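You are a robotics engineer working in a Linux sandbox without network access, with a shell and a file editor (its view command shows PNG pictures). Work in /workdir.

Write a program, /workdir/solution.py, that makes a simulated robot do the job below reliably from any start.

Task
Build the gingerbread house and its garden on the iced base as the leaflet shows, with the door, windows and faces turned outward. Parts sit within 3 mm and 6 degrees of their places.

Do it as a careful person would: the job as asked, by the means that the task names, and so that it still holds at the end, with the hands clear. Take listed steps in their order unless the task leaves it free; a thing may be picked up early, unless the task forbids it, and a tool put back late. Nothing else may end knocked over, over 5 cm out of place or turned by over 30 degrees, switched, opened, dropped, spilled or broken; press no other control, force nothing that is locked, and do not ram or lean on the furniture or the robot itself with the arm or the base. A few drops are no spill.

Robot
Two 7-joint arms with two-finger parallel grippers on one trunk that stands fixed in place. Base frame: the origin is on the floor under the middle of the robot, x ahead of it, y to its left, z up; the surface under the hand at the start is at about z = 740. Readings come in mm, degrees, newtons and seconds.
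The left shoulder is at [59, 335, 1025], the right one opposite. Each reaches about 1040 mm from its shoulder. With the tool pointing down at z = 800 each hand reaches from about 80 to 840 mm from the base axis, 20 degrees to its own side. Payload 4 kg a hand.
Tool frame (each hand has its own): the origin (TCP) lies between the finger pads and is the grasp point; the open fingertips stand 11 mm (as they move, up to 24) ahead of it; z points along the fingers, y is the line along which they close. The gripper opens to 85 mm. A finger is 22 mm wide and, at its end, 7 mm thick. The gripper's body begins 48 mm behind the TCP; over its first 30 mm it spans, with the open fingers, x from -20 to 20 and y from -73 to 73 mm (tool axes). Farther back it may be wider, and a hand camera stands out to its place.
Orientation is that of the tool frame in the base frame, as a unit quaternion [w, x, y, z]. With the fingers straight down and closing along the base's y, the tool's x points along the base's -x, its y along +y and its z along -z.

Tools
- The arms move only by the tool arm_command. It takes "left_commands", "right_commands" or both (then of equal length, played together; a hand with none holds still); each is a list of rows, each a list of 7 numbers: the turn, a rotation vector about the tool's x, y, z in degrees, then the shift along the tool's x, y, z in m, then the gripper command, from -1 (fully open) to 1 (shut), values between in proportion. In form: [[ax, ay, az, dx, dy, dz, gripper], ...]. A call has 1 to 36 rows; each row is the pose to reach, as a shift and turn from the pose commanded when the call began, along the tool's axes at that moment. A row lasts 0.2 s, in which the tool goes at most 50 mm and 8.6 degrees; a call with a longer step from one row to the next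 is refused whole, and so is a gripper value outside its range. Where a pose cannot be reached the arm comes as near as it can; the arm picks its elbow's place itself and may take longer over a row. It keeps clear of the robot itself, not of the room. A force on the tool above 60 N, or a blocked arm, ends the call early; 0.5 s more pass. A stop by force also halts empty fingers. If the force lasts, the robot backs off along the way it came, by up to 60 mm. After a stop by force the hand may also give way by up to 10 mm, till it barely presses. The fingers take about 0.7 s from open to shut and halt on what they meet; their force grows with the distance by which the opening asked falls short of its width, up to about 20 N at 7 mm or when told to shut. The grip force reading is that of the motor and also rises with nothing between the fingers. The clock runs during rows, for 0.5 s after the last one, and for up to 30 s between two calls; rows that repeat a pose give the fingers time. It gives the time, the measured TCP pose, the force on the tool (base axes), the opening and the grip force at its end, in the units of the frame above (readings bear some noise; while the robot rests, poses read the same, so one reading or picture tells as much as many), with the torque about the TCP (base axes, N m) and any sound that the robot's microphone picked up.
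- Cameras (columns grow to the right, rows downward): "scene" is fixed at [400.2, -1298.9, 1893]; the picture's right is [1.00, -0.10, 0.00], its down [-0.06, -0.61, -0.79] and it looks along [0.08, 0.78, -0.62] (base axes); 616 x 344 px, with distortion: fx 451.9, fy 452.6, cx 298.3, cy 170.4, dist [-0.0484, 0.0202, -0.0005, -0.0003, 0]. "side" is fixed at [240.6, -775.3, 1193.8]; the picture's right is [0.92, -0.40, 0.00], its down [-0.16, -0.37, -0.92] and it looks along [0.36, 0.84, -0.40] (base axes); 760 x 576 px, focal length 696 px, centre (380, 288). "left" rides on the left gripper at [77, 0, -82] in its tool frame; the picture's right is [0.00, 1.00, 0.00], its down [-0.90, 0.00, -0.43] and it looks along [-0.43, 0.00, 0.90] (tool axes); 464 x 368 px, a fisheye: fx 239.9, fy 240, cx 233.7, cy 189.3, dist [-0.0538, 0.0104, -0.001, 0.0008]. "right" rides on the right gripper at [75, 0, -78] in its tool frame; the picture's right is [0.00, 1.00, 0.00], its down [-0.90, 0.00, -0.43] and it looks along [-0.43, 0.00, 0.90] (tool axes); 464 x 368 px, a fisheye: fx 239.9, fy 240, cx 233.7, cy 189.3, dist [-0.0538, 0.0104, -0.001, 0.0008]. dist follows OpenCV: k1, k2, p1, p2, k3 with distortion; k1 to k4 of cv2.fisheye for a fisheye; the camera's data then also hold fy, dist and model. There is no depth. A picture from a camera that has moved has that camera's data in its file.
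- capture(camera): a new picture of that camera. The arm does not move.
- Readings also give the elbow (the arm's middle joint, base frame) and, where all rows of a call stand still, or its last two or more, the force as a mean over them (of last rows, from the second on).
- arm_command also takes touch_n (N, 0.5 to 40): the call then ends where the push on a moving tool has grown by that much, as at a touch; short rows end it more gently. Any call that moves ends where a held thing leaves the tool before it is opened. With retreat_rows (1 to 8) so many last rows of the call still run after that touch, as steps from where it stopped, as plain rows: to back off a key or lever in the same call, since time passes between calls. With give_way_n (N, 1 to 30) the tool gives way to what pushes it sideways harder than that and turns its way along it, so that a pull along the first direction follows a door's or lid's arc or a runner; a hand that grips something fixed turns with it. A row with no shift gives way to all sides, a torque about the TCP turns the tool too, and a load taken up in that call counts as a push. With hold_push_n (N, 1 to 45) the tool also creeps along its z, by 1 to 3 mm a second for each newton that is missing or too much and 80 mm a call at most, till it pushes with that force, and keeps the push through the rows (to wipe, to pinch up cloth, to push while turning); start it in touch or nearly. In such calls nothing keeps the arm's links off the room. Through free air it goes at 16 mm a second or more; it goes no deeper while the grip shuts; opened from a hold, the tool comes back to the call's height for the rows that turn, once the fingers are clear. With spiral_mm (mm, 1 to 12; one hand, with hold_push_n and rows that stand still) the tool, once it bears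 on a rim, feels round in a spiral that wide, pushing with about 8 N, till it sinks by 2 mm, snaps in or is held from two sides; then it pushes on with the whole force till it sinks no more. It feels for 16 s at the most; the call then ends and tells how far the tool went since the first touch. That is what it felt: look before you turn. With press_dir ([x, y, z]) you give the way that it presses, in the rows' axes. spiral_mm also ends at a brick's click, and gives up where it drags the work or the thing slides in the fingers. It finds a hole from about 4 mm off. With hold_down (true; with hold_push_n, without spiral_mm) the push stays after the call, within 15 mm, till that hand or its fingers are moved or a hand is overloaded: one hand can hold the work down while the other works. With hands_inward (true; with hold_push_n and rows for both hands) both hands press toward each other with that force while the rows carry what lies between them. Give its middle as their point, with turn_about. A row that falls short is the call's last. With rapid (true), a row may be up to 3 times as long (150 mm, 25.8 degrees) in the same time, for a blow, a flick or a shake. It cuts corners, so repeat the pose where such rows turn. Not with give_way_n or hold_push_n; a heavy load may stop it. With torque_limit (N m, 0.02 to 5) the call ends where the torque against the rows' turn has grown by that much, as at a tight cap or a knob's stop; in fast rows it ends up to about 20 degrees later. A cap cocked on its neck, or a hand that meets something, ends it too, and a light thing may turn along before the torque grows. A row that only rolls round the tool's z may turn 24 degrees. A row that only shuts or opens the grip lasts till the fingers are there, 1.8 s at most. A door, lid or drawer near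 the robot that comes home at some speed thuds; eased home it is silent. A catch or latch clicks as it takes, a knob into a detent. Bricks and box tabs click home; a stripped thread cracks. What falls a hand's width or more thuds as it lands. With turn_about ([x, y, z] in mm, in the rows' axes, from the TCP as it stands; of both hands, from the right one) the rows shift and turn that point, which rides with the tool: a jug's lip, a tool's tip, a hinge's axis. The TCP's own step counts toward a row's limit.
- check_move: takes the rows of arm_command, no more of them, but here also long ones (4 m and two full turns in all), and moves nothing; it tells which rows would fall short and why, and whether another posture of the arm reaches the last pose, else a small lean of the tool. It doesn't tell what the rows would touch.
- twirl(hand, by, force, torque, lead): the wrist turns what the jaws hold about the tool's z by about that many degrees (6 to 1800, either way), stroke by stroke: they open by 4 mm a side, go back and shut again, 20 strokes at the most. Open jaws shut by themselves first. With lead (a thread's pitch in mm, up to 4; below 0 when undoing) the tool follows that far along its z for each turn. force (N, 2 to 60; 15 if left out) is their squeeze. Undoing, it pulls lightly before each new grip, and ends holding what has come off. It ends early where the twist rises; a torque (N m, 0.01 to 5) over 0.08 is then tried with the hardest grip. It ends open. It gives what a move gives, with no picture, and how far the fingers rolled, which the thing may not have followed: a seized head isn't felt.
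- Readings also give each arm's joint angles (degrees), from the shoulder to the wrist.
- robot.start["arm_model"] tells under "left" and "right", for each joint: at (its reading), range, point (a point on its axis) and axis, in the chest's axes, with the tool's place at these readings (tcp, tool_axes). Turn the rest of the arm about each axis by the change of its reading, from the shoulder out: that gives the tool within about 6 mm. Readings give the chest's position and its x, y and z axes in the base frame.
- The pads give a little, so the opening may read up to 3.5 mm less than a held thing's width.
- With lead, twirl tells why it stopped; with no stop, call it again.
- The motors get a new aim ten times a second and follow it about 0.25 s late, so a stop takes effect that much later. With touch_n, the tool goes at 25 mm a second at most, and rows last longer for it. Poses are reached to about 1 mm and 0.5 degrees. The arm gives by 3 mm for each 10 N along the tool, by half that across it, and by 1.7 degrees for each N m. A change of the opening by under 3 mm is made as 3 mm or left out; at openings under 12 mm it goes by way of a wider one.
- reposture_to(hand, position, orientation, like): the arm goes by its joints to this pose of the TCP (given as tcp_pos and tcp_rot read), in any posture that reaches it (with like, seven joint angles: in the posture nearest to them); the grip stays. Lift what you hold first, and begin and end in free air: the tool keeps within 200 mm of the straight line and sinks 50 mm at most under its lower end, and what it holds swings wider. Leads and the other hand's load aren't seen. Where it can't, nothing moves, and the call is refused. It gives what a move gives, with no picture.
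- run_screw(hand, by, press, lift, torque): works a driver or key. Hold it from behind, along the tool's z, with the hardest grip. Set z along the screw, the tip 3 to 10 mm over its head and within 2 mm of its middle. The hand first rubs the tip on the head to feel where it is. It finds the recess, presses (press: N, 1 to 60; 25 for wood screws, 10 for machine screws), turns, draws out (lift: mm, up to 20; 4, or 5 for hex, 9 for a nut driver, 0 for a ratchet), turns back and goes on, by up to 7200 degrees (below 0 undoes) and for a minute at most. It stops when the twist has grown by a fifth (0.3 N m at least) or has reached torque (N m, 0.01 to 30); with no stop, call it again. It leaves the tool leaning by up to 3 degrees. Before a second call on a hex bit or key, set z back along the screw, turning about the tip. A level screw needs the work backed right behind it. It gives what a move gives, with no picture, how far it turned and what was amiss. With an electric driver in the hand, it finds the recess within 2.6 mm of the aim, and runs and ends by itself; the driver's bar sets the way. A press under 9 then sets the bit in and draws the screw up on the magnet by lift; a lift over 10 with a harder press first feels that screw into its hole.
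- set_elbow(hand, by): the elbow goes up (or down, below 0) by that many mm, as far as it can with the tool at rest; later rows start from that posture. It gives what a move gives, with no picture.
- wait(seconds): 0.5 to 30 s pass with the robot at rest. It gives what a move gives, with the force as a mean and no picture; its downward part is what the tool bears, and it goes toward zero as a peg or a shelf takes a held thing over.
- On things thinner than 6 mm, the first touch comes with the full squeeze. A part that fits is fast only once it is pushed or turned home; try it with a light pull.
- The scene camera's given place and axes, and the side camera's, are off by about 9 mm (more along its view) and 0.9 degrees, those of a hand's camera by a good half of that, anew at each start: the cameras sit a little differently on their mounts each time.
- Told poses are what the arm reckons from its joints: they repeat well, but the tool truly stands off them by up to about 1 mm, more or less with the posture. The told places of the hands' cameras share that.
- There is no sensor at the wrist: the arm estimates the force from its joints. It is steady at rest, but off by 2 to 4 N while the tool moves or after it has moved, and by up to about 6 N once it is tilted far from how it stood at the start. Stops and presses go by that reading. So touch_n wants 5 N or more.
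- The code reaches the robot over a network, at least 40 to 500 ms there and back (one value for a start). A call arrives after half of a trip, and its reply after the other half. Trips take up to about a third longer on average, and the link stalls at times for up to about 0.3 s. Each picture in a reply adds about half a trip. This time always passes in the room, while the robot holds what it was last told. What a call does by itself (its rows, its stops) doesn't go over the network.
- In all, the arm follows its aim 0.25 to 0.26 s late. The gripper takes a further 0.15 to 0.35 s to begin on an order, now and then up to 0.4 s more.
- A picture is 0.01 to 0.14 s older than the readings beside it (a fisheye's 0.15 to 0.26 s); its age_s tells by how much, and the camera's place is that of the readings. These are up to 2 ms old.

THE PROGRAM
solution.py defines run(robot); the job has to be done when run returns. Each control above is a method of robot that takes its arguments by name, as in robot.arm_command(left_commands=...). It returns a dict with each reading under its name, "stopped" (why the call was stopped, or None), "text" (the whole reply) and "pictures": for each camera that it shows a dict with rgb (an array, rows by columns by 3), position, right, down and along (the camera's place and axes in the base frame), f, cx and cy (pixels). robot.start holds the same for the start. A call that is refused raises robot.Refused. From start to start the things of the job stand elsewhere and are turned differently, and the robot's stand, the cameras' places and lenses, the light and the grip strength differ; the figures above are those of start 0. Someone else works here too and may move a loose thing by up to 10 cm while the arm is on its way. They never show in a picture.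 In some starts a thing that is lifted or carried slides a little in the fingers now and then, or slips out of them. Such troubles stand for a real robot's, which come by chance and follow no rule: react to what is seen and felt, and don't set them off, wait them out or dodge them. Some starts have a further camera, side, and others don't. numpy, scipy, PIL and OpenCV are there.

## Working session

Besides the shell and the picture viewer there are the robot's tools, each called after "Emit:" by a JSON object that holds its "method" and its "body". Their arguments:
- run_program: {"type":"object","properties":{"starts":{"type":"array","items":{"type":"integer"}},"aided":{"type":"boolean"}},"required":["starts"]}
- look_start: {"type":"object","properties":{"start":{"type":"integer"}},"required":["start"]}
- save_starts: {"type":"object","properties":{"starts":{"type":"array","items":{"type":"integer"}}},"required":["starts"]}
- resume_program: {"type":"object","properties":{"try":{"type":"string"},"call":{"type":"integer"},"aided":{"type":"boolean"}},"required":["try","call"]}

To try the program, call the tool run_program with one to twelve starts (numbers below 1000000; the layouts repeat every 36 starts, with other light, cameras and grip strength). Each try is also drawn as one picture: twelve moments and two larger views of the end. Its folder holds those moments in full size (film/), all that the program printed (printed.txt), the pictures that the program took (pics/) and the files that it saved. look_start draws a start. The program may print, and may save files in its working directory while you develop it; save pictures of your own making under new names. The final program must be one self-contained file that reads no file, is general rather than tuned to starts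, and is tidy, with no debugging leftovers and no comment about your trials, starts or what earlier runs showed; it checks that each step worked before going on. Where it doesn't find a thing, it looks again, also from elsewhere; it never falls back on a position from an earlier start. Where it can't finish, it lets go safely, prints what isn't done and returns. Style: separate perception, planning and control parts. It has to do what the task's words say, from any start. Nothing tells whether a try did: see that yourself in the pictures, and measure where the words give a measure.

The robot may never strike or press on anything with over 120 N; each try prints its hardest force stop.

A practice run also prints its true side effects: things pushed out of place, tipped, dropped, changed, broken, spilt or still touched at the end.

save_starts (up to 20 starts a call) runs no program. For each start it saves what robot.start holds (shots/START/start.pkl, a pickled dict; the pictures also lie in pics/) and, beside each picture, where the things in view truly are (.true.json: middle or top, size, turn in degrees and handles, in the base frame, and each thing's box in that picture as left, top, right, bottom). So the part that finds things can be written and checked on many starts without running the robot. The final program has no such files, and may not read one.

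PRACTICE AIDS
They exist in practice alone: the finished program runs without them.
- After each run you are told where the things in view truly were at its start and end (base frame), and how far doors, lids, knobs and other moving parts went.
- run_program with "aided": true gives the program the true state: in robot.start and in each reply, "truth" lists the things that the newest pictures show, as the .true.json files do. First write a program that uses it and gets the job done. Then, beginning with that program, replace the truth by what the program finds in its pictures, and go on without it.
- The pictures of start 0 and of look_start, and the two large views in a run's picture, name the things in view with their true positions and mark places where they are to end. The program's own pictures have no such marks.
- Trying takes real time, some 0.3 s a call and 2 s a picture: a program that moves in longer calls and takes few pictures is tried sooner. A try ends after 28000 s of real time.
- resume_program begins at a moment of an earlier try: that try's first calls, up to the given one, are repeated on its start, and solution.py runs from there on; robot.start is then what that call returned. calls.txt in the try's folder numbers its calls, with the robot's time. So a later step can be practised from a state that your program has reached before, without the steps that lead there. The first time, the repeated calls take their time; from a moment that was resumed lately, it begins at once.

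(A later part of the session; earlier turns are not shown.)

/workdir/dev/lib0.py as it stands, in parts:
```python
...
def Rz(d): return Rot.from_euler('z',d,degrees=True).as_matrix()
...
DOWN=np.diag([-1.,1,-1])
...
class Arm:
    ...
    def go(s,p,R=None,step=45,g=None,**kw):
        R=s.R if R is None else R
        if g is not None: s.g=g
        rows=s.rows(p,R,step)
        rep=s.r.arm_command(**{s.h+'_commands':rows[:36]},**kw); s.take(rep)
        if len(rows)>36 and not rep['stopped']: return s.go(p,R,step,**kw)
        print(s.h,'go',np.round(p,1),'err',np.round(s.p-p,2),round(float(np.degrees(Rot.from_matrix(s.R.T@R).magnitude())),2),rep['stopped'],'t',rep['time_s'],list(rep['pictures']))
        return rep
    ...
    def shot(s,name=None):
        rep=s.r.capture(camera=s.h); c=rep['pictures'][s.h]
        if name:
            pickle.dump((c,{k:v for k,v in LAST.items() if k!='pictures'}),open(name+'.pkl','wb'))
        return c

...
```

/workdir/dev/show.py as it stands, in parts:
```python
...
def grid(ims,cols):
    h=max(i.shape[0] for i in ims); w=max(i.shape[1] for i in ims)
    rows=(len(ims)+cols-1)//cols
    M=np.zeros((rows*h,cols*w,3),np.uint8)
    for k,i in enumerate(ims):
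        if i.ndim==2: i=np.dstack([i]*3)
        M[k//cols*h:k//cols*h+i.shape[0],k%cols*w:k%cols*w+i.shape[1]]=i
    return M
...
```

```bash
cd /workdir; sed -E 's/tw .*\] F/F/' runs/008_start3/printed.txt | grep -vE "travel.*None" | cut -c1-190 | head -75
```

```text
left grip 22 22.0 0.2 11.1
left go [609. 374. 860.] err [-0.2  1.   0. ] 0.17 None t 12.1 F [-2.1, -0.7, -1.6] w 22.0
left go [609. 374. 815.] err [ 0.1 -0.1  0. ] 0.17 None t 15.0 F [0.2, -0.4, -0.3] w 22.0
left grip 0 0.0 22.8 16.6
left go [609. 374. 840.] err [-0.3 -0.6  0.4] 0.26 None t 18.5 F [-0.4, -2.1, -0.9] w 0.0
left go [584. 374. 905.] err [-0.5  0.3 -0.9] 0.57 None t 19.7 F [-1.4, -0.9, -1.4] w 0.0
right travel [500.  -32.4 938.4] err [ 0.3 -4.3  4.3] 0.58 stopped in row 10 (right hand): the arm was blocked; the commanded pose is now the measured one t 30.7 F [1.3, -2.7, 0.3] w 85.2
right travel [541.2 -21.4 938.4] err [-39.3 -15.1   6.1] 28.45 stopped in row 2 (right hand): the arm was blocked; the commanded pose is now the measured one t 37.1 F [-1.1, -4.0, -0.2] w 85
left go [609. 374. 840.] err [ 0.3 -0.2 -1.1] 0.06 None t 48.8 F [-1.3, -1.7, -1.8] w 0.0
left go [609. 374. 840.] err [-0.1 -0.3  1. ] 0.13 None t 49.8 F [-1.6, -2.4, -1.9] w 0.0
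left go [609.  374.  814.5] err [-0.2 -0.3  0. ] 0.13 None t 51.8 F [0.1, -1.8, -0.7] w 0.0
left grip 22 22.0 0.1 53.5
left go [609. 374. 860.] err [ 0.3 -0.1  0.5] 0.13 None t 54.7 F [-0.3, -1.7, -1.3] w 22.0
left go [584. 374. 905.] err [-0.3  0.4 -0.3] 0.13 None t 56.0 F [-2.3, -1.7, -0.4] w 22.0
left grip 22 22.0 0.0 58.5
left go [705. 377. 917.] err [ 0.3  0.1 -0.7] 0.6 None t 59.5 F [-0.6, -1.7, -0.4] w 22.0
left go [705. 377. 872.] err [ 0.4 -0.2  0.5] 0.13 None t 62.3 F [-2.0, -2.1, -0.6] w 22.0
left grip 0 7.6 29.5 63.8
left go [705. 377. 897.] err [-0.5  0.   0.2] 0.13 None t 65.6 F [-0.9, -1.5, -0.9] w 7.6
left go [680. 377. 962.] err [0.1 0.4 0.5] 0.17 None t 67.0 F [-0.3, -1.2, -1.5] w 7.6
right travel [500.  -32.4 915.4] err [ -5.7 -20.   11.9] 10.19 stopped in row 9 (right hand): the arm was blocked (forearm on something outside); the commanded pose is now the measured one t
right travel [541.2 -21.4 915.4] err [-46.2 -30.5  12.4] 26.13 stopped in row 2 (right hand): the arm was blocked; the commanded pose is now the measured one t 84.1 F [-0.6, -2.9, -0.4] w 85
left go [705. 377. 897.] err [-0.1 -0.6 -0.4] 0.17 None t 95.4 F [-0.5, -2.9, -1.4] w 7.6
left go [705. 377. 897.] err [0.2 0.6 0.8] 0.17 None t 96.4 F [-0.4, -3.1, -1.4] w 7.6
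left go [705.  377.  871.5] err [-0.7  0.2 -0.7] 0.17 None t 98.5 F [-1.4, -1.2, -1.0] w 7.6
left grip 22 22.4 0.0 99.9
left go [705. 377. 917.] err [ 0.3 -0.5  0. ] 0.17 None t 101.2 F [-2.0, -2.6, -0.9] w 22.4
left go [680. 377. 962.] err [-0.3 -0.1 -0.4] 0.31 None t 102.4 F [-1.3, -1.5, -0.8] w 22.4
right grip 22 21.6 0.1 109.8
right go [ 618. -227.  840.] err [-0.2  0.5 -0.9] 0.28 None t 110.8 F [-0.6, -4.4, 0.6] w 21.6
right go [ 618. -227.  795.] err [ 0.2 -0.5  0.7] 0.52 None t 113.7 F [-1.1, -1.8, 0.9] w 21.6
right grip 0 14.8 29.0 115.2
right go [ 618. -227.  820.] err [ 0.5 -0.2  0.2] 0.16 None t 117.2 F [-1.0, -2.7, 1.0] w 14.8
right go [ 593. -227.  885.] err [-0.9 -0.1  0. ] 0.2 None t 118.4 F [0.5, -1.3, 1.8] w 14.8
left travel [ 5.286e+02 -5.000e-01  9.468e+02] err [-11.2   2.6   3.3] 12.03 stopped in row 5 (left hand): the arm was blocked (forearm on something outside); the commanded pose is now the m
right go [ 618. -227.  820.] err [-0.7  0.2 -0.4] 0.21 None t 147.8 F [-1.1, -2.5, 1.6] w 14.8
right go [ 618. -227.  820.] err [ 0.3 -0.4  1.2] 0.21 None t 148.8 F [-1.2, -1.1, 0.9] w 14.8
right go [ 618.  -227.   794.5] err [ 0.2  1.2 -0.1] 0.27 None t 150.8 F [-0.7, -1.0, 1.1] w 14.8
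right grip 22 22.4 0.0 152.1
right go [ 618. -227.  840.] err [ 0.1 -1.2  0.4] 0.3 None t 153.3 F [-0.2, -4.3, -0.3] w 22.4
right go [ 593. -227.  885.] err [-0.2  0.5 -1.1] 0.24 None t 154.6 F [-1.4, -3.0, -0.3] w 22.4
right grip 22 22.4 0.1 156.9
right go [ 681. -204.  874.] err [ 0.6 -0.6 -0.4] 0.19 None t 157.9 F [0.3, -3.2, 0.9] w 22.4
right go [ 681. -204.  829.] err [-0.6  0.  -0.2] 0.25 None t 160.8 F [0.4, -2.4, 0.5] w 22.4
right grip 0 7.2 28.7 162.2
right go [ 681. -204.  854.] err [0.4 0.2 0.7] 0.29 None t 164.1 F [-2.0, -3.1, -1.7] w 6.8
right go [ 656. -204.  919.] err [-0.2  0.3 -0.1] 0.29 None t 165.3 F [-0.4, -2.4, 0.5] w 6.8
left travel [500.   32.4 928.4] err [ 2.   2.7 12.2] 1.04 stopped in row 10 (left hand): the arm was blocked (forearm on something outside); the commanded pose is now the measured one t 176.
left travel [541.2  21.4 928.4] err [-15.5   7.7  22.7] 14.39 stopped in row 4 (left hand): the arm was blocked (forearm on something outside); the commanded pose is now the measured one t 1
right go [ 681. -204.  854.] err [-0.5  0.3  0.2] 0.18 None t 194.6 F [-0.4, -2.4, 0.7] w 6.8
right go [ 681. -204.  854.] err [-0.7  0.2  0.1] 0.45 None t 195.6 F [-1.0, -2.6, 0.9] w 6.8
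right go [ 681.  -204.   828.5] err [0.4 0.1 0.3] 0.29 None t 197.6 F [0.4, -3.4, 3.5] w 6.8
right grip 22 22.4 0.1 199.1
right go [ 681. -204.  874.] err [-0.2  0.2  1.2] 0.29 None t 200.3 F [-0.2, -2.4, 0.0] w 22.4
right go [ 656. -204.  919.] err [-0.3 -0.7  0. ] 0.29 None t 201.6 F [-0.5, -3.8, 1.2] w 22.4
right grip 22 22.4 0.1 203.8
right go [ 687. -279.  867.] err [-0.3 -0.3 -0.4] 0.32 None t 204.9 F [-0.5, -2.1, 0.3] w 22.4
right go [ 687. -279.  822.] err [0.3 0.8 0.6] 0.37 None t 207.8 F [-0.2, -4.2, 2.1] w 22.4
right grip 0 7.2 28.8 209.2
right go [ 687. -279.  847.] err [0.4 0.4 0. ] 0.44 None t 211.1 F [-0.5, -2.6, 0.6] w 7.2
right go [ 662. -279.  912.] err [-0.5 -1.7  0.1] 0.39 None t 212.3 F [0.2, -2.7, -2.7] w 7.2
left travel [500.   32.4 930.4] err [ 2.8  3.9 14.8] 1.37 stopped in row 10 (left hand): the arm was blocked (hand on something outside); the commanded pose is now the measured one t 223.4 F
left travel [541.2  21.4 930.4] err [-18.5  10.1  14. ] 15.56 stopped in row 4 (left hand): the arm was blocked (forearm on something outside); the commanded pose is now the measured one t 2
right go [ 687. -279.  847.] err [-0.4  0.9 -0.4] 0.16 None t 241.5 F [-0.2, -1.6, -1.2] w 7.2
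right go [ 687. -279.  847.] err [-0.4  0.6  0. ] 0.16 None t 242.5 F [0.2, -2.1, 1.3] w 7.2
right go [ 687.  -279.   821.5] err [0.4 0.3 1.1] 0.27 None t 244.5 F [0.0, -1.2, 3.5] w 7.2
right grip 22 22.0 0.0 246.0
right go [ 687. -279.  867.] err [-0.2 -0.5 -0.2] 0.27 None t 247.2 F [-0.9, 0.0, -0.4] w 22.0
right go [ 662. -279.  912.] err [0.3 0.5 0.1] 0.51 None t 248.4 F [-0.8, -2.8, 0.7] w 22.0
right grip 22 22.0 0.1 251.0
right go [ 747. -217.  873.] err [-0.2 -0.5  0.2] 0.52 None t 252.1 F [0.0, -1.4, 1.0] w 22.0
right go [ 747. -217.  828.] err [0.1 0.2 0. ] 0.16 None t 254.9 F [0.4, -2.5, 1.7] w 22.0
right grip 0 7.2 29.1 256.6
right go [ 747. -217.  853.] err [-0.3 -0.2  0.4] 0.16 None t 258.4 F [0.0, -1.9, 0.6] w 6.8
right go [ 722. -217.  918.] err [ 0.1  0.4 -0.9] 0.39 None t 259.7 F [-0.6, -2.0, -0.3] w 6.8
```

```bash
cd /workdir; python3 -c "
from dev.show import *
r='008_start3'
sv('a',grid([ld(r,n+s)['rgb'][::-1,::-1] for n in ['wall','door','fence','man'] for s in ['_hover','_grasp','_own','_0']],4))
"
```

```text
(no output)
```

View /workdir/v/a.png

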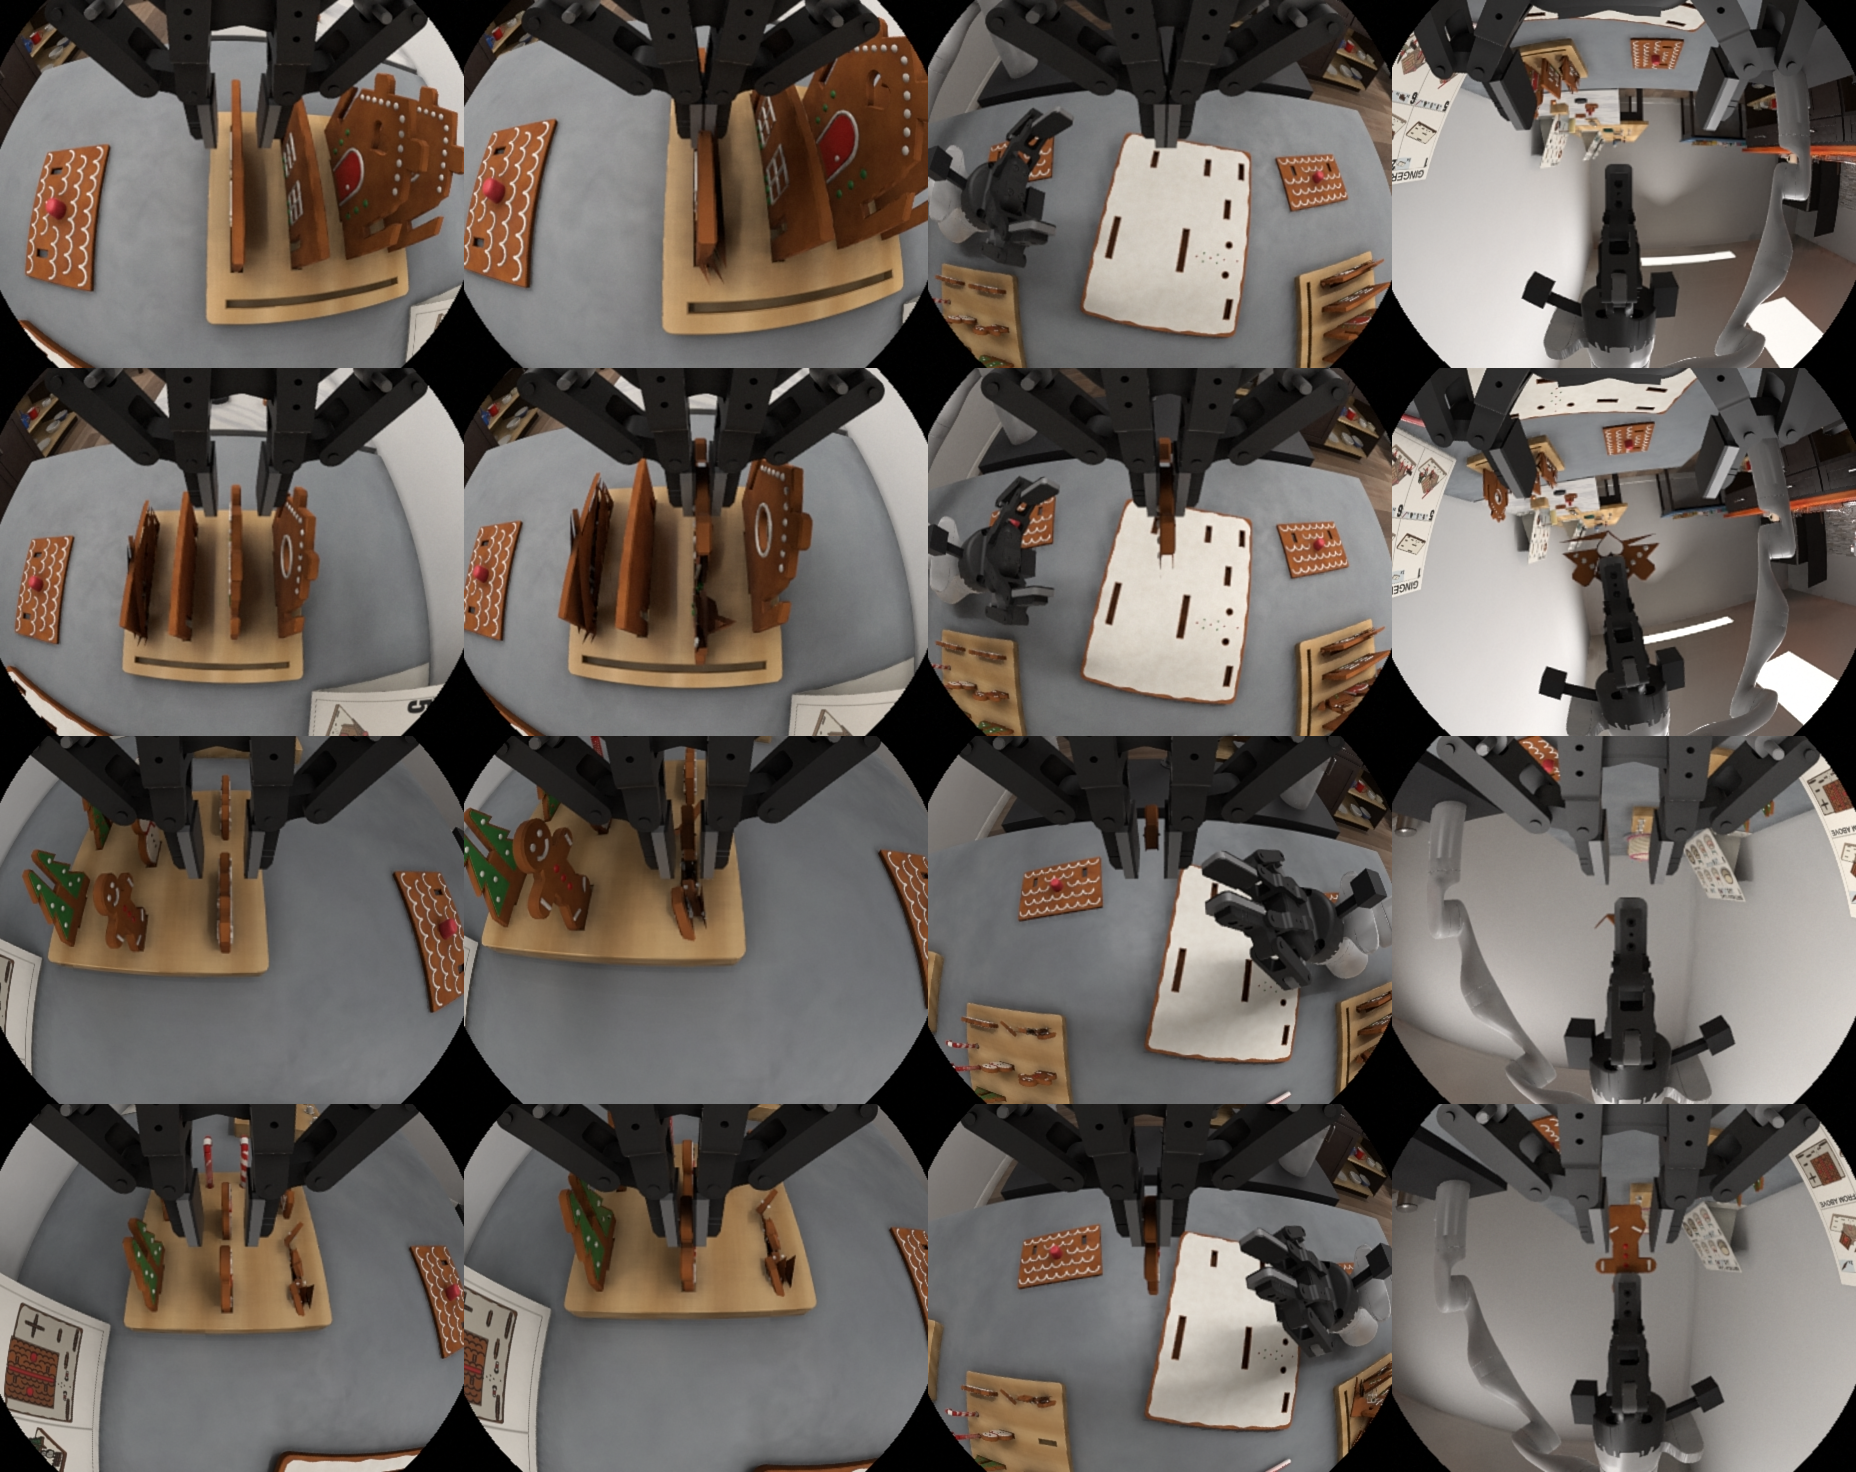

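```bash
cd /workdir; cat > dev/e5.py <<'E'
def run(robot):
    L=Arm(robot,'left'); Rr=Arm(robot,'right')
    T=robot.start['truth']
    def find(n): return sorted([t for t in T if n in t['name'] and 'rack' not in t['name']],key=lambda t:t['centre'][0])
    jobs=[(L,find('wall')[0],-5,[9,8,7.5,7,6.5,6,5.5,5,4,3,2,1]),(Rr,find('fence')[0],2,[6.5]),(Rr,find('fence')[1],2,[5]),(Rr,find('d man')[0],2,[3.5]),(Rr,find('snow')[0],2,[2])]
    for A,t,dz,ws in jobs:
        R=Rz(t['yaw']+(180 if A is L else 0))@DOWN; p=np.array([*t['centre'][:2],t['foot_top_z'][1]+dz])
        A.g=1-2*20/85
        A.travel(p+[0,0,60],R); A.go(p,R,step=15); A.go(p,R)
        for w in ws:
            A.grip(w); txt=A.rep['text']; 
            print('  ##',t['name'],w,A.rep[A.h+'_gripper_width'],A.rep[A.h+'_finger_force'],A.rep[A.h+'_ft_force'],[l for l in txt.split('\n') if not l.startswith(('left','right','chest','time','truth'))])
        A.go(p+[0,0,8],R,step=4); A.shot(); print('  ## lifted',A.rep[A.h+'_gripper_width'],A.rep[A.h+'_finger_force']); A.go(p,R,step=4)
        A.grip(20); A.go(p+[0,0,60],R)
E
cat dev/lib0.py dev/e5.py > solution.py
```

```text
(no output)
```

Emit:
{"method": "run_program", "body": {"starts": [2,3,12,15], "aided": true}}

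```text
start 2: the program ran to its end; ended at 75 s after 56 calls; force stops 0; side effects: gb wall0 broken; gb fence0 broken; gb man broken; gb snowman broken; picture: runs/009_start2/film.png
truly, at the start (base frame, mm): iced gingerbread base middle [534.0, 51.0, 748.0], turned 10.0 degrees; gingerbread wall middle [617.0, 439.0, 783.0], turned -95.0 degrees; gingerbread wall middle [665.0, 435.0, 783.0], turned -95.0 degrees; gingerbread door gable middle [713.0, 431.0, 813.0], turned -95.0 degrees; gingerbread window gable middle [760.0, 427.0, 813.0], turned -95.0 degrees; gingerbread fence middle [623.0, -153.0, 770.0], turned -92.0 degrees; gingerbread fence middle [620.0, -257.0, 770.0], turned -92.0 degrees; gingerbread man middle [689.0, -137.0, 787.0], turned -92.0 degrees; snowman cookie middle [686.0, -212.0, 781.0], turned -92.0 degrees; forked tree cookie middle [753.0, -157.0, 790.0], turned -92.0 degrees; pointed tree cookie middle [750.0, -261.0, 794.0], turned -92.0 degrees; gingerbread roof middle [402.0, 323.0, 753.0], turned -174.0 degrees; candy cane middle [664.0, -291.0, 784.0], turned -92.0 degrees; gingerbread roof middle [424.0, -207.0, 753.0], turned -61.0 degrees; candy cane middle [704.0, -292.0, 784.0], turned -92.0 degrees; peppermint stick middle [615.0, 66.0, 761.0], turned -3.0 degrees
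truly, at the end (base frame, mm): iced gingerbread base middle [534.0, 51.0, 748.0], turned 10.0 degrees; gingerbread wall middle [-7950.0, 4900.0, -59963.0], turned -95.0 degrees; gingerbread wall middle [665.0, 435.0, 783.0], turned -95.0 degrees; gingerbread door gable middle [712.0, 431.0, 813.0], turned -95.0 degrees; gingerbread window gable middle [760.0, 427.0, 813.0], turned -95.0 degrees; gingerbread fence middle [-7950.0, 8900.0, -59988.0], turned -93.0 degrees; gingerbread fence middle [621.0, -257.0, 770.0], turned -92.0 degrees; gingerbread man middle [-7950.0, 10900.0, -59971.0], turned -92.0 degrees; snowman cookie middle [687.0, -212.0, 781.0], turned -92.0 degrees; forked tree cookie middle [753.0, -157.0, 790.0], turned -92.0 degrees; pointed tree cookie middle [750.0, -261.0, 794.0], turned -92.0 degrees; gingerbread roof middle [402.0, 323.0, 753.0], turned -174.0 degrees; candy cane middle [664.0, -291.0, 784.0], turned -92.0 degrees; gingerbread roof middle [424.0, -207.0, 753.0], turned -61.0 degrees; candy cane middle [704.0, -292.0, 784.0], turned -92.0 degrees; peppermint stick middle [615.0, 66.0, 761.0], turned -3.0 degrees
 -0.5, -1.7] ['heard: crash']
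right go [ 623. -153.  803.] err [-0.1  0.4  0. ] 0.27 None t 46.7 tw -55 sw 12 d 598 [ 10  52 -14  72  14  57  62] F [0.4, 1.3, -0.8] w 8.8
  ## lifted 8.8 21.9
right go [ 623. -153.  795.] err [0.1 0.5 0.4] 0.27 None t 48.3 tw -54 sw 12 d 598 [ 10  53 -14  72  14  56  61] F [0.4, -0.9, -0.1] w 8.8
right grip 20 19.5 0.1 49.8
right go [ 623. -153.  855.] err [-0.3 -0.2  0. ] 0.17 None t 51.0 tw -56 sw 13 d 609 [ 10  49 -15  69  13  64  62] F [1.3, 0.2, -0.3] w 19.5
right travel [ 689. -137.  889.] err [ 0.  -0.1 -0.7] 0.26 None t 52.3 tw -62 sw 14 d 683 [ 12  57 -15  44  13  80  66] F [0.5, 0.2, -0.1] w 19.5
right go [ 689. -137.  829.] err [ 0.7  0.1 -0.3] 0.37 None t 53.9 tw -61 sw 14 d 672 [ 12  60 -14  49  13  72  65] F [-0.7, -0.4, -0.4] w 19.5
right go [ 689. -137.  829.] err [-0.4 -0.1  1. ] 0.6 None t 55.0 tw -60 sw 14 d 668 [ 12  60 -14  51  13  71  64] F [1.7, -0.9, 0.0] w 19.5
right grip 3.5 8.5 23.6 57.0
  ## gingerbread man 3.5 8.5 23.6 [1.6, -1.0, 0.0] ['heard: crash']
right go [ 689. -137.  837.] err [ 0.4  0.2 -0.5] 0.42 None t 58.2 tw -61 sw 14 d 673 [ 12  60 -14  48  13  73  65] F [0.4, 1.0, -0.8] w 8.5
  ## lifted 8.5 23.7
right go [ 689. -137.  829.] err [-0.1  0.1  0.4] 0.26 None t 59.8 tw -61 sw 14 d 670 [ 12  60 -14  50  13  72  65] F [1.0, -0.3, 0.3] w 8.5
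right grip 20 20.0 0.0 61.2
right go [ 689. -137.  889.] err [-0.1 -0.1  0.1] 0.37 None t 62.5 tw -62 sw 14 d 681 [ 12  57 -15  45  12  79  66] F [0.4, -0.8, -1.0] w 20.0
right travel [ 686. -212.  879.] err [-0.4 -0.1 -0.6] 0.34 None t 64.4 tw -67 sw 14 d 659 [  4  54 -15  53  12  74  71] F [1.2, 0.2, -0.9] w 20.0
right go [ 686. -212.  819.] err [0.8 0.2 0.6] 0.37 None t 66.8 tw -65 sw 13 d 650 [  5  58 -14  57  13  67  70] F [1.4, -0.1, -0.8] w 20.0
right go [ 686. -212.  819.] err [-0.4 -0.3  0.1] 0.17 None t 67.9 tw -65 sw 14 d 646 [  5  57 -15  58  13  66  70] F [0.9, -0.9, -0.4] w 20.0
right grip 2 6.8 40.0 69.5
  ## snowman cookie 2 6.8 40.0 [1.1, -0.8, -0.3] ['heard: crash']
right go [ 686. -212.  827.] err [-0.1  0.1  0.4] 0.17 None t 71.0 tw -65 sw 14 d 648 [  5  57 -15  57  13  67  70] F [0.5, 0.3, -0.3] w 6.8
  ## lifted 6.8 40.8
right go [ 686. -212.  819.] err [ 0.2 -0.1 -0.1] 0.48 None t 72.6 tw -65 sw 14 d 649 [  5  58 -14  57  14  67  70] F [0.5, -0.5, -0.2] w 6.8
right grip 20 20.0 0.0 74.0
right go [ 686. -212.  879.] err [-0.3  0.1  0. ] 0.37 None t 75.3 tw -66 sw 14 d 659 [  4  54 -15  53  12  74  71] F [-0.1, 0.6, -0.2] w 20.0

start 3: the program ran to its end; ended at 75 s after 56 calls; force stops 0; side effects: gb wall0 broken; gb fence1 broken; gb man broken; gb snowman broken; picture: runs/009_start3/film.png
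truly, at the start (base frame, mm): iced gingerbread base middle [498.0, 71.0, 748.0], turned 169.0 degrees; gingerbread wall middle [609.0, 374.0, 783.0], turned -88.0 degrees; gingerbread wall middle [657.0, 376.0, 783.0], turned -88.0 degrees; gingerbread door gable middle [705.0, 377.0, 813.0], turned -88.0 degrees; gingerbread window gable middle [753.0, 379.0, 813.0], turned -88.0 degrees; gingerbread fence middle [618.0, -227.0, 770.0], turned -86.0 degrees; gingerbread fence middle [626.0, -331.0, 770.0], turned -86.0 degrees; gingerbread man middle [681.0, -204.0, 787.0], turned -86.0 degrees; snowman cookie middle [687.0, -279.0, 781.0], turned -86.0 degrees; forked tree cookie middle [747.0, -217.0, 790.0], turned -86.0 degrees; pointed tree cookie middle [756.0, -321.0, 794.0], turned -86.0 degrees; gingerbread roof middle [421.0, 347.0, 753.0], turned 5.0 degrees; candy cane middle [673.0, -360.0, 784.0], turned -86.0 degrees; gingerbread roof middle [371.0, -225.0, 753.0], turned 10.0 degrees; candy cane middle [713.0, -356.0, 784.0], turned -86.0 degrees; peppermint stick middle [751.0, 87.0, 745.0], turned -163.0 degrees
truly, at the end (base frame, mm): iced gingerbread base middle [498.0, 71.0, 748.0], turned 169.0 degrees; gingerbread wall middle [-7952.0, 4847.0, -59963.0], turned -88.0 degrees; gingerbread wall middle [657.0, 376.0, 783.0], turned -88.0 degrees; gingerbread door gable middle [705.0, 377.0, 813.0], turned -88.0 degrees; gingerbread window gable middle [753.0, 379.0, 813.0], turned -88.0 degrees; gingerbread fence middle [618.0, -227.0, 770.0], turned -86.0 degrees; gingerbread fence middle [-7954.0, 9847.0, -59988.0], turned -86.0 degrees; gingerbread man middle [-7954.0, 10847.0, -59971.0], turned -87.0 degrees; snowman cookie middle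 [686.0, -279.0, 781.0], turned -87.0 degrees; forked tree cookie middle [747.0, -217.0, 790.0], turned -86.0 degrees; pointed tree cookie middle [755.0, -321.0, 794.0], turned -85.0 degrees; gingerbread roof middle [421.0, 347.0, 753.0], turned 5.0 degrees; candy cane middle [673.0, -360.0, 784.0], turned -86.0 degrees; gingerbread roof middle [371.0, -225.0, 753.0], turned 10.0 degrees; candy cane middle [713.0, -357.0, 784.0], turned -86.0 degrees; peppermint stick middle [751.0, 87.0, 745.0], turned -163.0 degrees
d: crash']
right go [ 626. -331.  803.] err [ 0.   0.8 -0.2] 0.32 None t 47.0 tw -76 sw 25 d 574 [-16  53 -31  78  29  57  74] F [-1.8, -1.8, 0.2] w 14.8
  ## lifted 14.8 29.1
right go [ 626. -331.  795.] err [-0.2  0.1  0.4] 0.47 None t 48.4 tw -75 sw 25 d 571 [-16  53 -30  79  30  56  73] F [-0.5, -2.6, -1.1] w 14.8
right grip 20 20.4 0.1 49.9
right go [ 626. -331.  855.] err [ 0.8 -0.9  0.6] 0.25 None t 51.1 tw -78 sw 25 d 586 [-17  49 -32  75  27  64  75] F [0.2, -1.6, 1.7] w 20.4
right travel [ 681. -204.  889.] err [-0.8  1.1 -0.3] 0.49 None t 52.9 tw -72 sw 27 d 658 [  0  55 -31  53  26  77  70] F [-0.7, -3.6, -0.4] w 20.4
right go [ 681. -204.  829.] err [ 0.  -0.1 -0.2] 0.2 None t 54.6 tw -70 sw 26 d 645 [  0  59 -30  58  26  70  68] F [-1.1, -3.3, 1.5] w 20.4
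right go [ 681. -204.  829.] err [-0.1 -0.2 -0.5] 0.2 None t 55.6 tw -70 sw 27 d 645 [  0  59 -30  58  27  70  68] F [-1.1, -3.4, 1.2] w 20.4
right grip 3.5 11.2 29.0 57.6
  ## gingerbread man 3.5 11.2 29.0 [-1.6, -1.4, 1.0] ['heard: crash']
right go [ 681. -204.  837.] err [-0.1  0.2  0.4] 0.22 None t 59.1 tw -70 sw 26 d 648 [  0  58 -30  57  26  71  68] F [-0.1, -1.3, -0.2] w 11.2
  ## lifted 11.2 28.8
right go [ 681. -204.  829.] err [ 0.2  0.5 -1. ] 0.32 None t 60.8 tw -71 sw 26 d 646 [  0  59 -29  57  27  70  68] F [-0.9, -2.0, 0.8] w 11.2
right grip 20 20.0 0.0 62.2
right go [ 681. -204.  889.] err [-0.6 -0.8  0. ] 0.49 None t 63.5 tw -72 sw 28 d 656 [ -1  55 -32  54  26  76  69] F [-0.4, -3.1, 1.2] w 19.6
right travel [ 687. -279.  879.] err [ 0.4 -0.3  0.4] 0.33 None t 64.7 tw -78 sw 28 d 653 [ -8  56 -31  55  26  76  76] F [-1.5, -2.9, 0.1] w 20.0
right go [ 687. -279.  819.] err [ 0.   0.7 -0.3] 0.35 None t 66.6 tw -76 sw 27 d 639 [ -8  59 -30  60  28  68  74] F [0.0, -2.5, 2.2] w 19.6
right go [ 687. -279.  819.] err [-0.3 -0.2  0.8] 0.29 None t 67.6 tw -77 sw 27 d 637 [ -8  59 -30  60  28  67  74] F [-0.8, -3.1, 0.9] w 20.0
right grip 2 7.2 26.4 69.0
  ## snowman cookie 2 7.2 26.4 [-0.8, -2.9, 1.2] ['heard: crash']
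right go [ 687. -279.  827.] err [ 0.3 -0.7 -0.4] 0.27 None t 70.3 tw -77 sw 27 d 640 [ -8  58 -30  60  27  68  74] F [1.1, -3.4, -0.1] w 6.8
  ## lifted 6.8 26.9
right go [ 687. -279.  819.] err [-0.1  0.5  0.5] 0.61 None t 71.8 tw -76 sw 27 d 639 [ -8  59 -30  60  28  68  73] F [-1.8, -1.1, 0.2] w 6.8
right grip 20 20.0 0.0 73.2
right go [ 687. -279.  879.] err [0.1 0.1 0.4] 0.29 None t 74.4 tw -78 sw 27 d 652 [ -8  55 -31  55  26  75  76] F [0.9, -2.6, -1.3] w 20.0

start 12: the program ran to its end; ended at 69 s after 56 calls; force stops 0; side effects: gb wall0 broken; gb snowman broken; picture: runs/009_start12/film.png
truly, at the start (base frame, mm): iced gingerbread base middle [554.0, 72.0, 756.0], turned -99.0 degrees; gingerbread wall middle [598.0, 386.0, 783.0], turned -92.0 degrees; gingerbread wall middle [646.0, 384.0, 783.0], turned -92.0 degrees; gingerbread door gable middle [694.0, 382.0, 813.0], turned -92.0 degrees; gingerbread window gable middle [742.0, 380.0, 813.0], turned -92.0 degrees; gingerbread fence middle [618.0, -201.0, 770.0], turned -83.0 degrees; gingerbread fence middle [631.0, -304.0, 770.0], turned -83.0 degrees; gingerbread man middle [680.0, -175.0, 787.0], turned -83.0 degrees; snowman cookie middle [689.0, -249.0, 781.0], turned -83.0 degrees; forked tree cookie middle [747.0, -185.0, 790.0], turned -83.0 degrees; pointed tree cookie middle [760.0, -288.0, 794.0], turned -83.0 degrees; gingerbread roof middle [434.0, 357.0, 753.0], turned -101.0 degrees; candy cane middle [679.0, -331.0, 784.0], turned -83.0 degrees; gingerbread roof middle [417.0, -205.0, 753.0], turned -88.0 degrees; candy cane middle [719.0, -326.0, 784.0], turned -83.0 degrees; garden cookie rack middle [689.0, -244.0, 749.0], turned -83.0 degrees
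truly, at the end (base frame, mm): iced gingerbread base middle [554.0, 72.0, 756.0], turned -99.0 degrees; gingerbread wall middle [-7950.0, 4900.0, -59963.0], turned -92.0 degrees; gingerbread wall middle [646.0, 384.0, 783.0], turned -92.0 degrees; gingerbread door gable middle [694.0, 382.0, 813.0], turned -92.0 degrees; gingerbread window gable middle [742.0, 380.0, 813.0], turned -92.0 degrees; gingerbread fence middle [618.0, -201.0, 770.0], turned -83.0 degrees; gingerbread fence middle [631.0, -304.0, 770.0], turned -83.0 degrees; gingerbread man middle [680.0, -175.0, 787.0], turned -83.0 degrees; snowman cookie middle [-7950.0, 11900.0, -59976.0], turned -83.0 degrees; forked tree cookie middle [747.0, -185.0, 790.0], turned -83.0 degrees; pointed tree cookie middle [760.0, -288.0, 794.0], turned -83.0 degrees; gingerbread roof middle [434.0, 357.0, 753.0], turned -101.0 degrees; candy cane middle [679.0, -331.0, 784.0], turned -83.0 degrees; gingerbread roof middle [417.0, -205.0, 753.0], turned -88.0 degrees; candy cane middle [719.0, -326.0, 784.0], turned -83.0 degrees; garden cookie rack middle [689.0, -244.0, 749.0], turned -83.0 degrees
4.2 41.9
  ## gingerbread fence 5 7.2 4.2 [1.2, -1.7, 0.9] []
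right go [ 631. -304.  803.] err [-0.1 -0.2 -0.3] 0.27 None t 43.1 tw -77 sw 21 d 579 [-11  52 -25  76  24  56  78] F [1.6, -0.3, -1.7] w 6.7
  ## lifted 6.7 4.0
right go [ 631. -304.  795.] err [0.4 0.  0.4] 0.22 None t 44.3 tw -77 sw 21 d 579 [-10  53 -25  77  24  56  78] F [0.4, -0.3, 2.0] w 6.7
right grip 20 19.7 0.1 45.7
right go [ 631. -304.  855.] err [-0.3  0.4 -0.1] 0.35 None t 46.8 tw -78 sw 21 d 589 [-11  48 -26  74  22  63  79] F [0.3, -0.3, -1.1] w 19.7
right travel [ 680. -175.  889.] err [-0.7 -0.1 -0.6] 0.32 None t 48.5 tw -73 sw 23 d 664 [  4  55 -25  52  21  77  73] F [0.6, -0.2, 0.1] w 19.7
right go [ 680. -175.  829.] err [ 0.4 -0.3  0.1] 0.25 None t 50.1 tw -71 sw 22 d 652 [  4  59 -24  56  22  70  71] F [2.9, -0.4, 1.1] w 19.7
right go [ 680. -175.  829.] err [ 0.4 -0.1  0.4] 0.22 None t 51.0 tw -71 sw 22 d 652 [  4  59 -24  56  22  70  71] F [2.9, -0.3, 1.1] w 19.7
right grip 3.5 7.2 10.0 52.4
  ## gingerbread man 3.5 7.2 10.0 [3.3, -0.8, 1.6] []
right go [ 680. -175.  837.] err [-0.2  0.1  0.1] 0.34 None t 53.5 tw -72 sw 22 d 653 [  4  58 -24  55  22  71  72] F [0.3, -0.3, -1.5] w 7.2
  ## lifted 7.2 10.2
right go [ 680. -175.  829.] err [0.5 0.2 0.1] 0.32 None t 55.0 tw -71 sw 22 d 653 [  4  59 -24  56  22  70  71] F [1.2, -0.9, 0.5] w 7.2
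right grip 20 20.4 0.0 56.5
right go [ 680. -175.  889.] err [-0.8 -0.2  0.1] 0.32 None t 57.7 tw -73 sw 23 d 663 [  4  55 -25  52  21  77  73] F [2.1, 0.1, 1.0] w 20.4
right travel [ 689. -249.  879.] err [ 0.1 -0.4 -0.1] 0.43 None t 58.8 tw -78 sw 24 d 656 [ -3  55 -27  54  23  75  78] F [0.1, 2.0, 1.0] w 20.4
right go [ 689. -249.  819.] err [0.5 0.6 0.5] 0.16 None t 60.4 tw -77 sw 23 d 645 [ -3  59 -26  58  24  68  77] F [0.1, -0.1, 2.0] w 20.4
right go [ 689. -249.  819.] err [-0.7  0.3 -0.3] 0.16 None t 61.3 tw -77 sw 23 d 643 [ -3  59 -26  58  24  68  77] F [1.9, 0.1, 1.6] w 20.4
right grip 2 8.9 23.4 63.3
  ## snowman cookie 2 8.9 23.4 [2.1, 0.1, 1.6] ['heard: crash']
right go [ 689. -249.  827.] err [0.4 0.  0.7] 0.16 None t 64.6 tw -78 sw 23 d 646 [ -3  58 -26  58  23  69  77] F [1.3, 0.2, -2.1] w 8.9
  ## lifted 8.9 23.7
right go [ 689. -249.  819.] err [-0.1  0.  -0.9] 0.41 None t 66.1 tw -77 sw 23 d 644 [ -3  59 -26  58  24  68  76] F [0.6, 0.1, 2.4] w 8.9
right grip 20 19.7 0.1 67.4
right go [ 689. -249.  879.] err [ 0.  -0.4  0.5] 0.19 None t 68.6 tw -79 sw 23 d 657 [ -3  55 -26  54  22  75  78] F [1.8, 0.5, 0.6] w 19.7

start 15: the program ran to its end; ended at 71 s after 56 calls; force stops 0; side effects: gb wall0 broken; gb fence1 broken; picture: runs/009_start15/film.png
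truly, at the start (base frame, mm): iced gingerbread base middle [533.0, 75.0, 748.0], turned 4.0 degrees; gingerbread wall middle [603.0, 369.0, 783.0], turned -89.0 degrees; gingerbread wall middle [650.0, 370.0, 783.0], turned -89.0 degrees; gingerbread door gable middle [698.0, 372.0, 813.0], turned -89.0 degrees; gingerbread window gable middle [746.0, 373.0, 813.0], turned -89.0 degrees; gingerbread fence middle [632.0, -203.0, 770.0], turned -90.0 degrees; gingerbread fence middle [632.0, -307.0, 770.0], turned -90.0 degrees; gingerbread man middle [697.0, -185.0, 787.0], turned -90.0 degrees; snowman cookie middle [697.0, -260.0, 781.0], turned -90.0 degrees; forked tree cookie middle [762.0, -203.0, 790.0], turned -90.0 degrees; pointed tree cookie middle [762.0, -307.0, 794.0], turned -90.0 degrees; gingerbread roof middle [493.0, 337.0, 753.0], turned 176.0 degrees; candy cane middle [677.0, -340.0, 784.0], turned -90.0 degrees; gingerbread roof middle [473.0, -226.0, 753.0], turned 126.0 degrees; candy cane middle [717.0, -339.0, 784.0], turned -90.0 degrees; peppermint stick middle [559.0, 114.0, 761.0], turned -56.0 degrees
truly, at the end (base frame, mm): iced gingerbread base middle [533.0, 75.0, 748.0], turned 4.0 degrees; gingerbread wall middle [-7950.0, 4850.0, -59963.0], turned -89.0 degrees; gingerbread wall middle [650.0, 370.0, 783.0], turned -89.0 degrees; gingerbread door gable middle [698.0, 372.0, 813.0], turned -89.0 degrees; gingerbread window gable middle [746.0, 373.0, 813.0], turned -89.0 degrees; gingerbread fence middle [633.0, -202.0, 770.0], turned -90.0 degrees; gingerbread fence middle [-7950.0, 9850.0, -59988.0], turned -90.0 degrees; gingerbread man middle [697.0, -185.0, 787.0], turned -90.0 degrees; snowman cookie middle [698.0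, -260.0, 781.0], turned -90.0 degrees; forked tree cookie middle [762.0, -203.0, 790.0], turned -90.0 degrees; pointed tree cookie middle [762.0, -307.0, 794.0], turned -90.0 degrees; gingerbread roof middle [465.0, 406.0, 753.0], turned 174.0 degrees; candy cane middle [677.0, -340.0, 784.0], turned -90.0 degrees; gingerbread roof middle [473.0, -226.0, 753.0], turned 126.0 degrees; candy cane middle [717.0, -340.0, 784.0], turned -90.0 degrees; peppermint stick middle [559.0, 114.0, 761.0], turned -56.0 degrees
 fence 5 15.2 27.1 [1.4, -1.2, -2.0] ['heard: crash']
right go [ 632. -307.  803.] err [-0.1  0.1  0.2] 0.46 None t 45.9 tw -70 sw 19 d 579 [-10  52 -24  77  23  56  72] F [3.0, -0.8, -1.0] w 15.2
  ## lifted 15.2 27.1
right go [ 632. -307.  795.] err [0.5 0.1 0.2] 0.16 None t 47.3 tw -70 sw 20 d 580 [-10  53 -24  76  23  55  72] F [1.7, -2.5, -2.3] w 15.2
right grip 20 20.4 0.1 48.6
right go [ 632. -307.  855.] err [ 0.  -0.1  0.6] 0.11 None t 49.8 tw -72 sw 20 d 590 [-11  48 -25  74  21  62  74] F [1.7, -2.8, -0.3] w 20.4
right travel [ 697. -185.  889.] err [-0.7 -0.2 -1.9] 0.51 None t 51.4 tw -68 sw 22 d 679 [  5  58 -24  46  20  80  68] F [-0.2, -2.3, -1.4] w 20.4
right go [ 697. -185.  829.] err [ 1.  -0.1  0.2] 0.16 None t 52.9 tw -67 sw 22 d 665 [  4  60 -23  51  21  72  67] F [0.9, -3.3, -1.1] w 20.4
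right go [ 697. -185.  829.] err [-0.2  0.3  0.9] 0.16 None t 53.9 tw -66 sw 21 d 664 [  4  60 -23  52  21  71  67] F [0.4, -1.9, -0.3] w 20.4
right grip 3.5 6.8 9.5 55.3
  ## gingerbread man 3.5 6.8 9.5 [0.3, -1.9, -0.3] []
right go [ 697. -185.  837.] err [ 0.   0.  -0.4] 0.26 None t 56.4 tw -67 sw 21 d 667 [  5  60 -23  50  21  73  67] F [2.1, -3.0, -1.0] w 6.8
  ## lifted 6.8 9.9
right go [ 697. -185.  829.] err [-0.1  0.2  0.9] 0.16 None t 57.7 tw -66 sw 21 d 664 [  4  60 -23  51  21  72  67] F [0.4, -1.6, 1.0] w 6.8
right grip 20 20.4 0.0 59.0
right go [ 697. -185.  889.] err [0.1 0.2 1. ] 0.36 None t 60.2 tw -68 sw 22 d 680 [  5  58 -23  46  20  80  68] F [-0.2, -1.9, -1.3] w 20.4
right travel [ 697. -260.  879.] err [-0.4 -0.5 -0.3] 0.27 None t 61.5 tw -73 sw 23 d 661 [ -3  56 -25  52  22  76  73] F [0.4, -0.1, -0.6] w 20.4
right go [ 697. -260.  819.] err [0.4 0.6 0.2] 0.11 None t 63.0 tw -72 sw 23 d 652 [ -3  60 -24  56  22  69  72] F [2.0, 0.0, 0.5] w 20.4
right go [ 697. -260.  819.] err [-0.4 -0.8 -0.1] 0.28 None t 64.0 tw -72 sw 23 d 651 [ -4  60 -24  56  22  69  72] F [0.9, -1.7, -0.8] w 20.4
right grip 2 6.8 14.1 65.5
  ## snowman cookie 2 6.8 14.1 [0.9, 0.7, -0.3] []
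right go [ 697. -260.  827.] err [ 0.2  0.  -0.2] 0.38 None t 66.9 tw -72 sw 23 d 653 [ -4  59 -25  55  22  70  72] F [0.8, -1.5, -0.7] w 6.8
  ## lifted 6.8 13.6
right go [ 697. -260.  819.] err [ 0.   0.1 -0.3] 0.47 None t 68.1 tw -72 sw 22 d 650 [ -3  59 -24  56  23  68  72] F [2.1, -1.5, -0.7] w 6.8
right grip 20 20.4 0.1 69.5
right go [ 697. -260.  879.] err [-0.2  0.8  0.1] 0.27 None t 70.7 tw -73 sw 23 d 663 [ -3  56 -25  52  21  76  73] F [0.6, -1.1, -0.8] w 20.4
```

```bash
cd /workdir; for d in $(ls -d runs/* | tail -4); do echo $d; grep '##' $d/printed.txt | cut -c1-150; done
```

```text
runs/009_start12
  ## gingerbread wall 9 9.1 0.1 [-0.4, -0.3, 0.7] []
  ## gingerbread wall 8 9.1 0.1 [-0.7, -0.3, 0.5] []
  ## gingerbread wall 7.5 9.1 0.0 [-0.6, -0.6, 0.6] []
  ## gingerbread wall 7 7.2 2.2 [-0.5, -0.2, 0.4] []
  ## gingerbread wall 6.5 7.2 2.2 [-0.6, -0.2, 0.7] []
  ## gingerbread wall 6 7.2 2.6 [-0.4, -0.5, 0.4] []
  ## gingerbread wall 5.5 4.8 0.0 [-0.5, -0.2, 0.5] ['heard: crash', 'stopped in row 2 (left hand): the held thing left the tool; the commanded pose i
  ## gingerbread wall 5 4.8 0.1 [-0.6, -0.5, 0.6] []
  ## gingerbread wall 4 4.8 0.2 [-0.4, -0.4, 0.5] []
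  ## gingerbread wall 3 3.1 0.1 [-0.5, -0.2, 0.7] []
  ## gingerbread wall 2 3.1 0.0 [-0.5, -0.3, 0.8] []
  ## gingerbread wall 1 0.0 28.7 [-0.5, -0.4, 0.5] []
  ## lifted 0.0 29.2
  ## gingerbread fence 6.5 6.7 3.4 [0.1, -0.2, 0.9] []
  ## lifted 6.7 4.2
  ## gingerbread fence 5 7.2 4.2 [1.2, -1.7, 0.9] []
  ## lifted 6.7 4.0
  ## gingerbread man 3.5 7.2 10.0 [3.3, -0.8, 1.6] []
  ## lifted 7.2 10.2
  ## snowman cookie 2 8.9 23.4 [2.1, 0.1, 1.6] ['heard: crash']
  ## lifted 8.9 23.7
runs/009_start15
  ## gingerbread wall 9 10.0 0.1 [-1.6, 0.0, 0.7] []
  ## gingerbread wall 8 8.0 0.0 [-1.7, -0.1, 0.7] []
  ## gingerbread wall 7.5 8.0 0.1 [-1.6, 0.1, 0.7] []
  ## gingerbread wall 7 8.0 0.1 [-1.6, 0.0, 0.8] []
  ## gingerbread wall 6.5 8.0 0.0 [-1.7, 0.0, 0.6] []
  ## gingerbread wall 6 7.2 1.3 [-1.8, 0.1, 0.9] []
  ## gingerbread wall 5.5 4.8 0.0 [-0.3, 1.0, 0.1] ['heard: crash']
  ## gingerbread wall 5 4.8 0.0 [-0.3, 1.1, 0.1] []
  ## gingerbread wall 4 4.8 0.0 [-0.3, 1.0, 0.0] []
  ## gingerbread wall 3 2.8 0.1 [-0.4, 1.0, 0.1] []
  ## gingerbread wall 2 2.8 0.0 [-0.3, 0.9, 0.2] []
  ## gingerbread wall 1 0.0 21.8 [-0.3, 1.0, 0.0] []
  ## lifted 0.0 21.7
  ## gingerbread fence 6.5 6.8 2.1 [0.1, -3.1, 0.2] []
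  ## lifted 6.8 1.8
  ## gingerbread fence 5 15.2 27.1 [1.4, -1.2, -2.0] ['heard: crash']
  ## lifted 15.2 27.1
  ## gingerbread man 3.5 6.8 9.5 [0.3, -1.9, -0.3] []
  ## lifted 6.8 9.9
  ## snowman cookie 2 6.8 14.1 [0.9, 0.7, -0.3] []
  ## lifted 6.8 13.6
runs/009_start2
  ## gingerbread wall 9 8.5 0.0 [-0.1, 0.3, -1.6] []
  ## gingerbread wall 8 8.5 0.0 [-0.2, 0.3, -1.6] []
  ## gingerbread wall 7.5 8.5 0.0 [-0.2, 0.3, -1.6] []
  ## gingerbread wall 7 8.5 0.0 [-0.2, 0.3, -1.6] []
  ## gingerbread wall 6.5 7.2 0.4 [-0.2, 0.3, -1.6] []
  ## gingerbread wall 6 1.5 0.1 [-0.2, 0.4, -1.6] ['heard: crash', 'stopped in row 2 (left hand): the held thing left the tool; the commanded pose is 
  ## gingerbread wall 5.5 6.0 0.0 [-0.3, 0.3, -1.6] []
  ## gingerbread wall 5 6.0 0.0 [-0.2, 0.4, -1.5] []
  ## gingerbread wall 4 3.5 0.1 [-0.3, 0.4, -1.6] []
  ## gingerbread wall 3 3.5 0.0 [-0.3, 0.4, -1.5] []
  ## gingerbread wall 2 9.2 0.9 [-0.3, 0.4, -1.5] []
  ## gingerbread wall 1 0.0 34.9 [-0.3, 0.4, -1.6] []
  ## lifted 0.0 34.0
  ## gingerbread fence 6.5 7.2 3.7 [-1.1, -0.8, 0.3] []
  ## lifted 6.8 2.4
  ## gingerbread fence 5 8.8 21.2 [0.2, -0.5, -1.7] ['heard: crash']
  ## lifted 8.8 21.9
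  ## gingerbread man 3.5 8.5 23.6 [1.6, -1.0, 0.0] ['heard: crash']
  ## lifted 8.5 23.7
  ## snowman cookie 2 6.8 40.0 [1.1, -0.8, -0.3] ['heard: crash']
  ## lifted 6.8 40.8
runs/009_start3
  ## gingerbread wall 9 8.0 0.1 [-0.8, -1.9, -0.9] []
  ## gingerbread wall 8 8.0 0.1 [-0.8, -1.9, -0.9] []
  ## gingerbread wall 7.5 8.0 0.1 [-0.9, -1.8, -0.9] []
  ## gingerbread wall 7 8.0 0.1 [-0.8, -1.9, -0.9] []
  ## gingerbread wall 6.5 8.0 0.0 [-0.9, -2.0, -0.8] []
  ## gingerbread wall 6 7.2 3.9 [-0.7, -1.7, -1.1] []
  ## gingerbread wall 5.5 7.2 3.7 [-0.8, -1.7, -0.9] []
  ## gingerbread wall 5 5.6 0.3 [-0.8, -1.8, -0.9] ['heard: crash', 'stopped in row 2 (left hand): the held thing left the tool; the commanded pose is
  ## gingerbread wall 4 4.0 0.1 [-0.7, -1.9, -0.8] []
  ## gingerbread wall 3 4.0 0.0 [-0.8, -1.9, -0.9] []
  ## gingerbread wall 2 9.6 1.2 [-0.8, -1.8, -0.9] []
  ## gingerbread wall 1 0.0 23.6 [-0.8, -1.9, -0.9] []
  ## lifted 0.0 22.5
  ## gingerbread fence 6.5 6.8 3.5 [-0.3, -2.2, -0.5] []
  ## lifted 6.8 3.3
  ## gingerbread fence 5 14.8 29.2 [-0.5, -2.0, 1.0] ['heard: crash']
  ## lifted 14.8 29.1
  ## gingerbread man 3.5 11.2 29.0 [-1.6, -1.4, 1.0] ['heard: crash']
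  ## lifted 11.2 28.8
  ## snowman cookie 2 7.2 26.4 [-0.8, -2.9, 1.2] ['heard: crash']
  ## lifted 6.8 26.9
```

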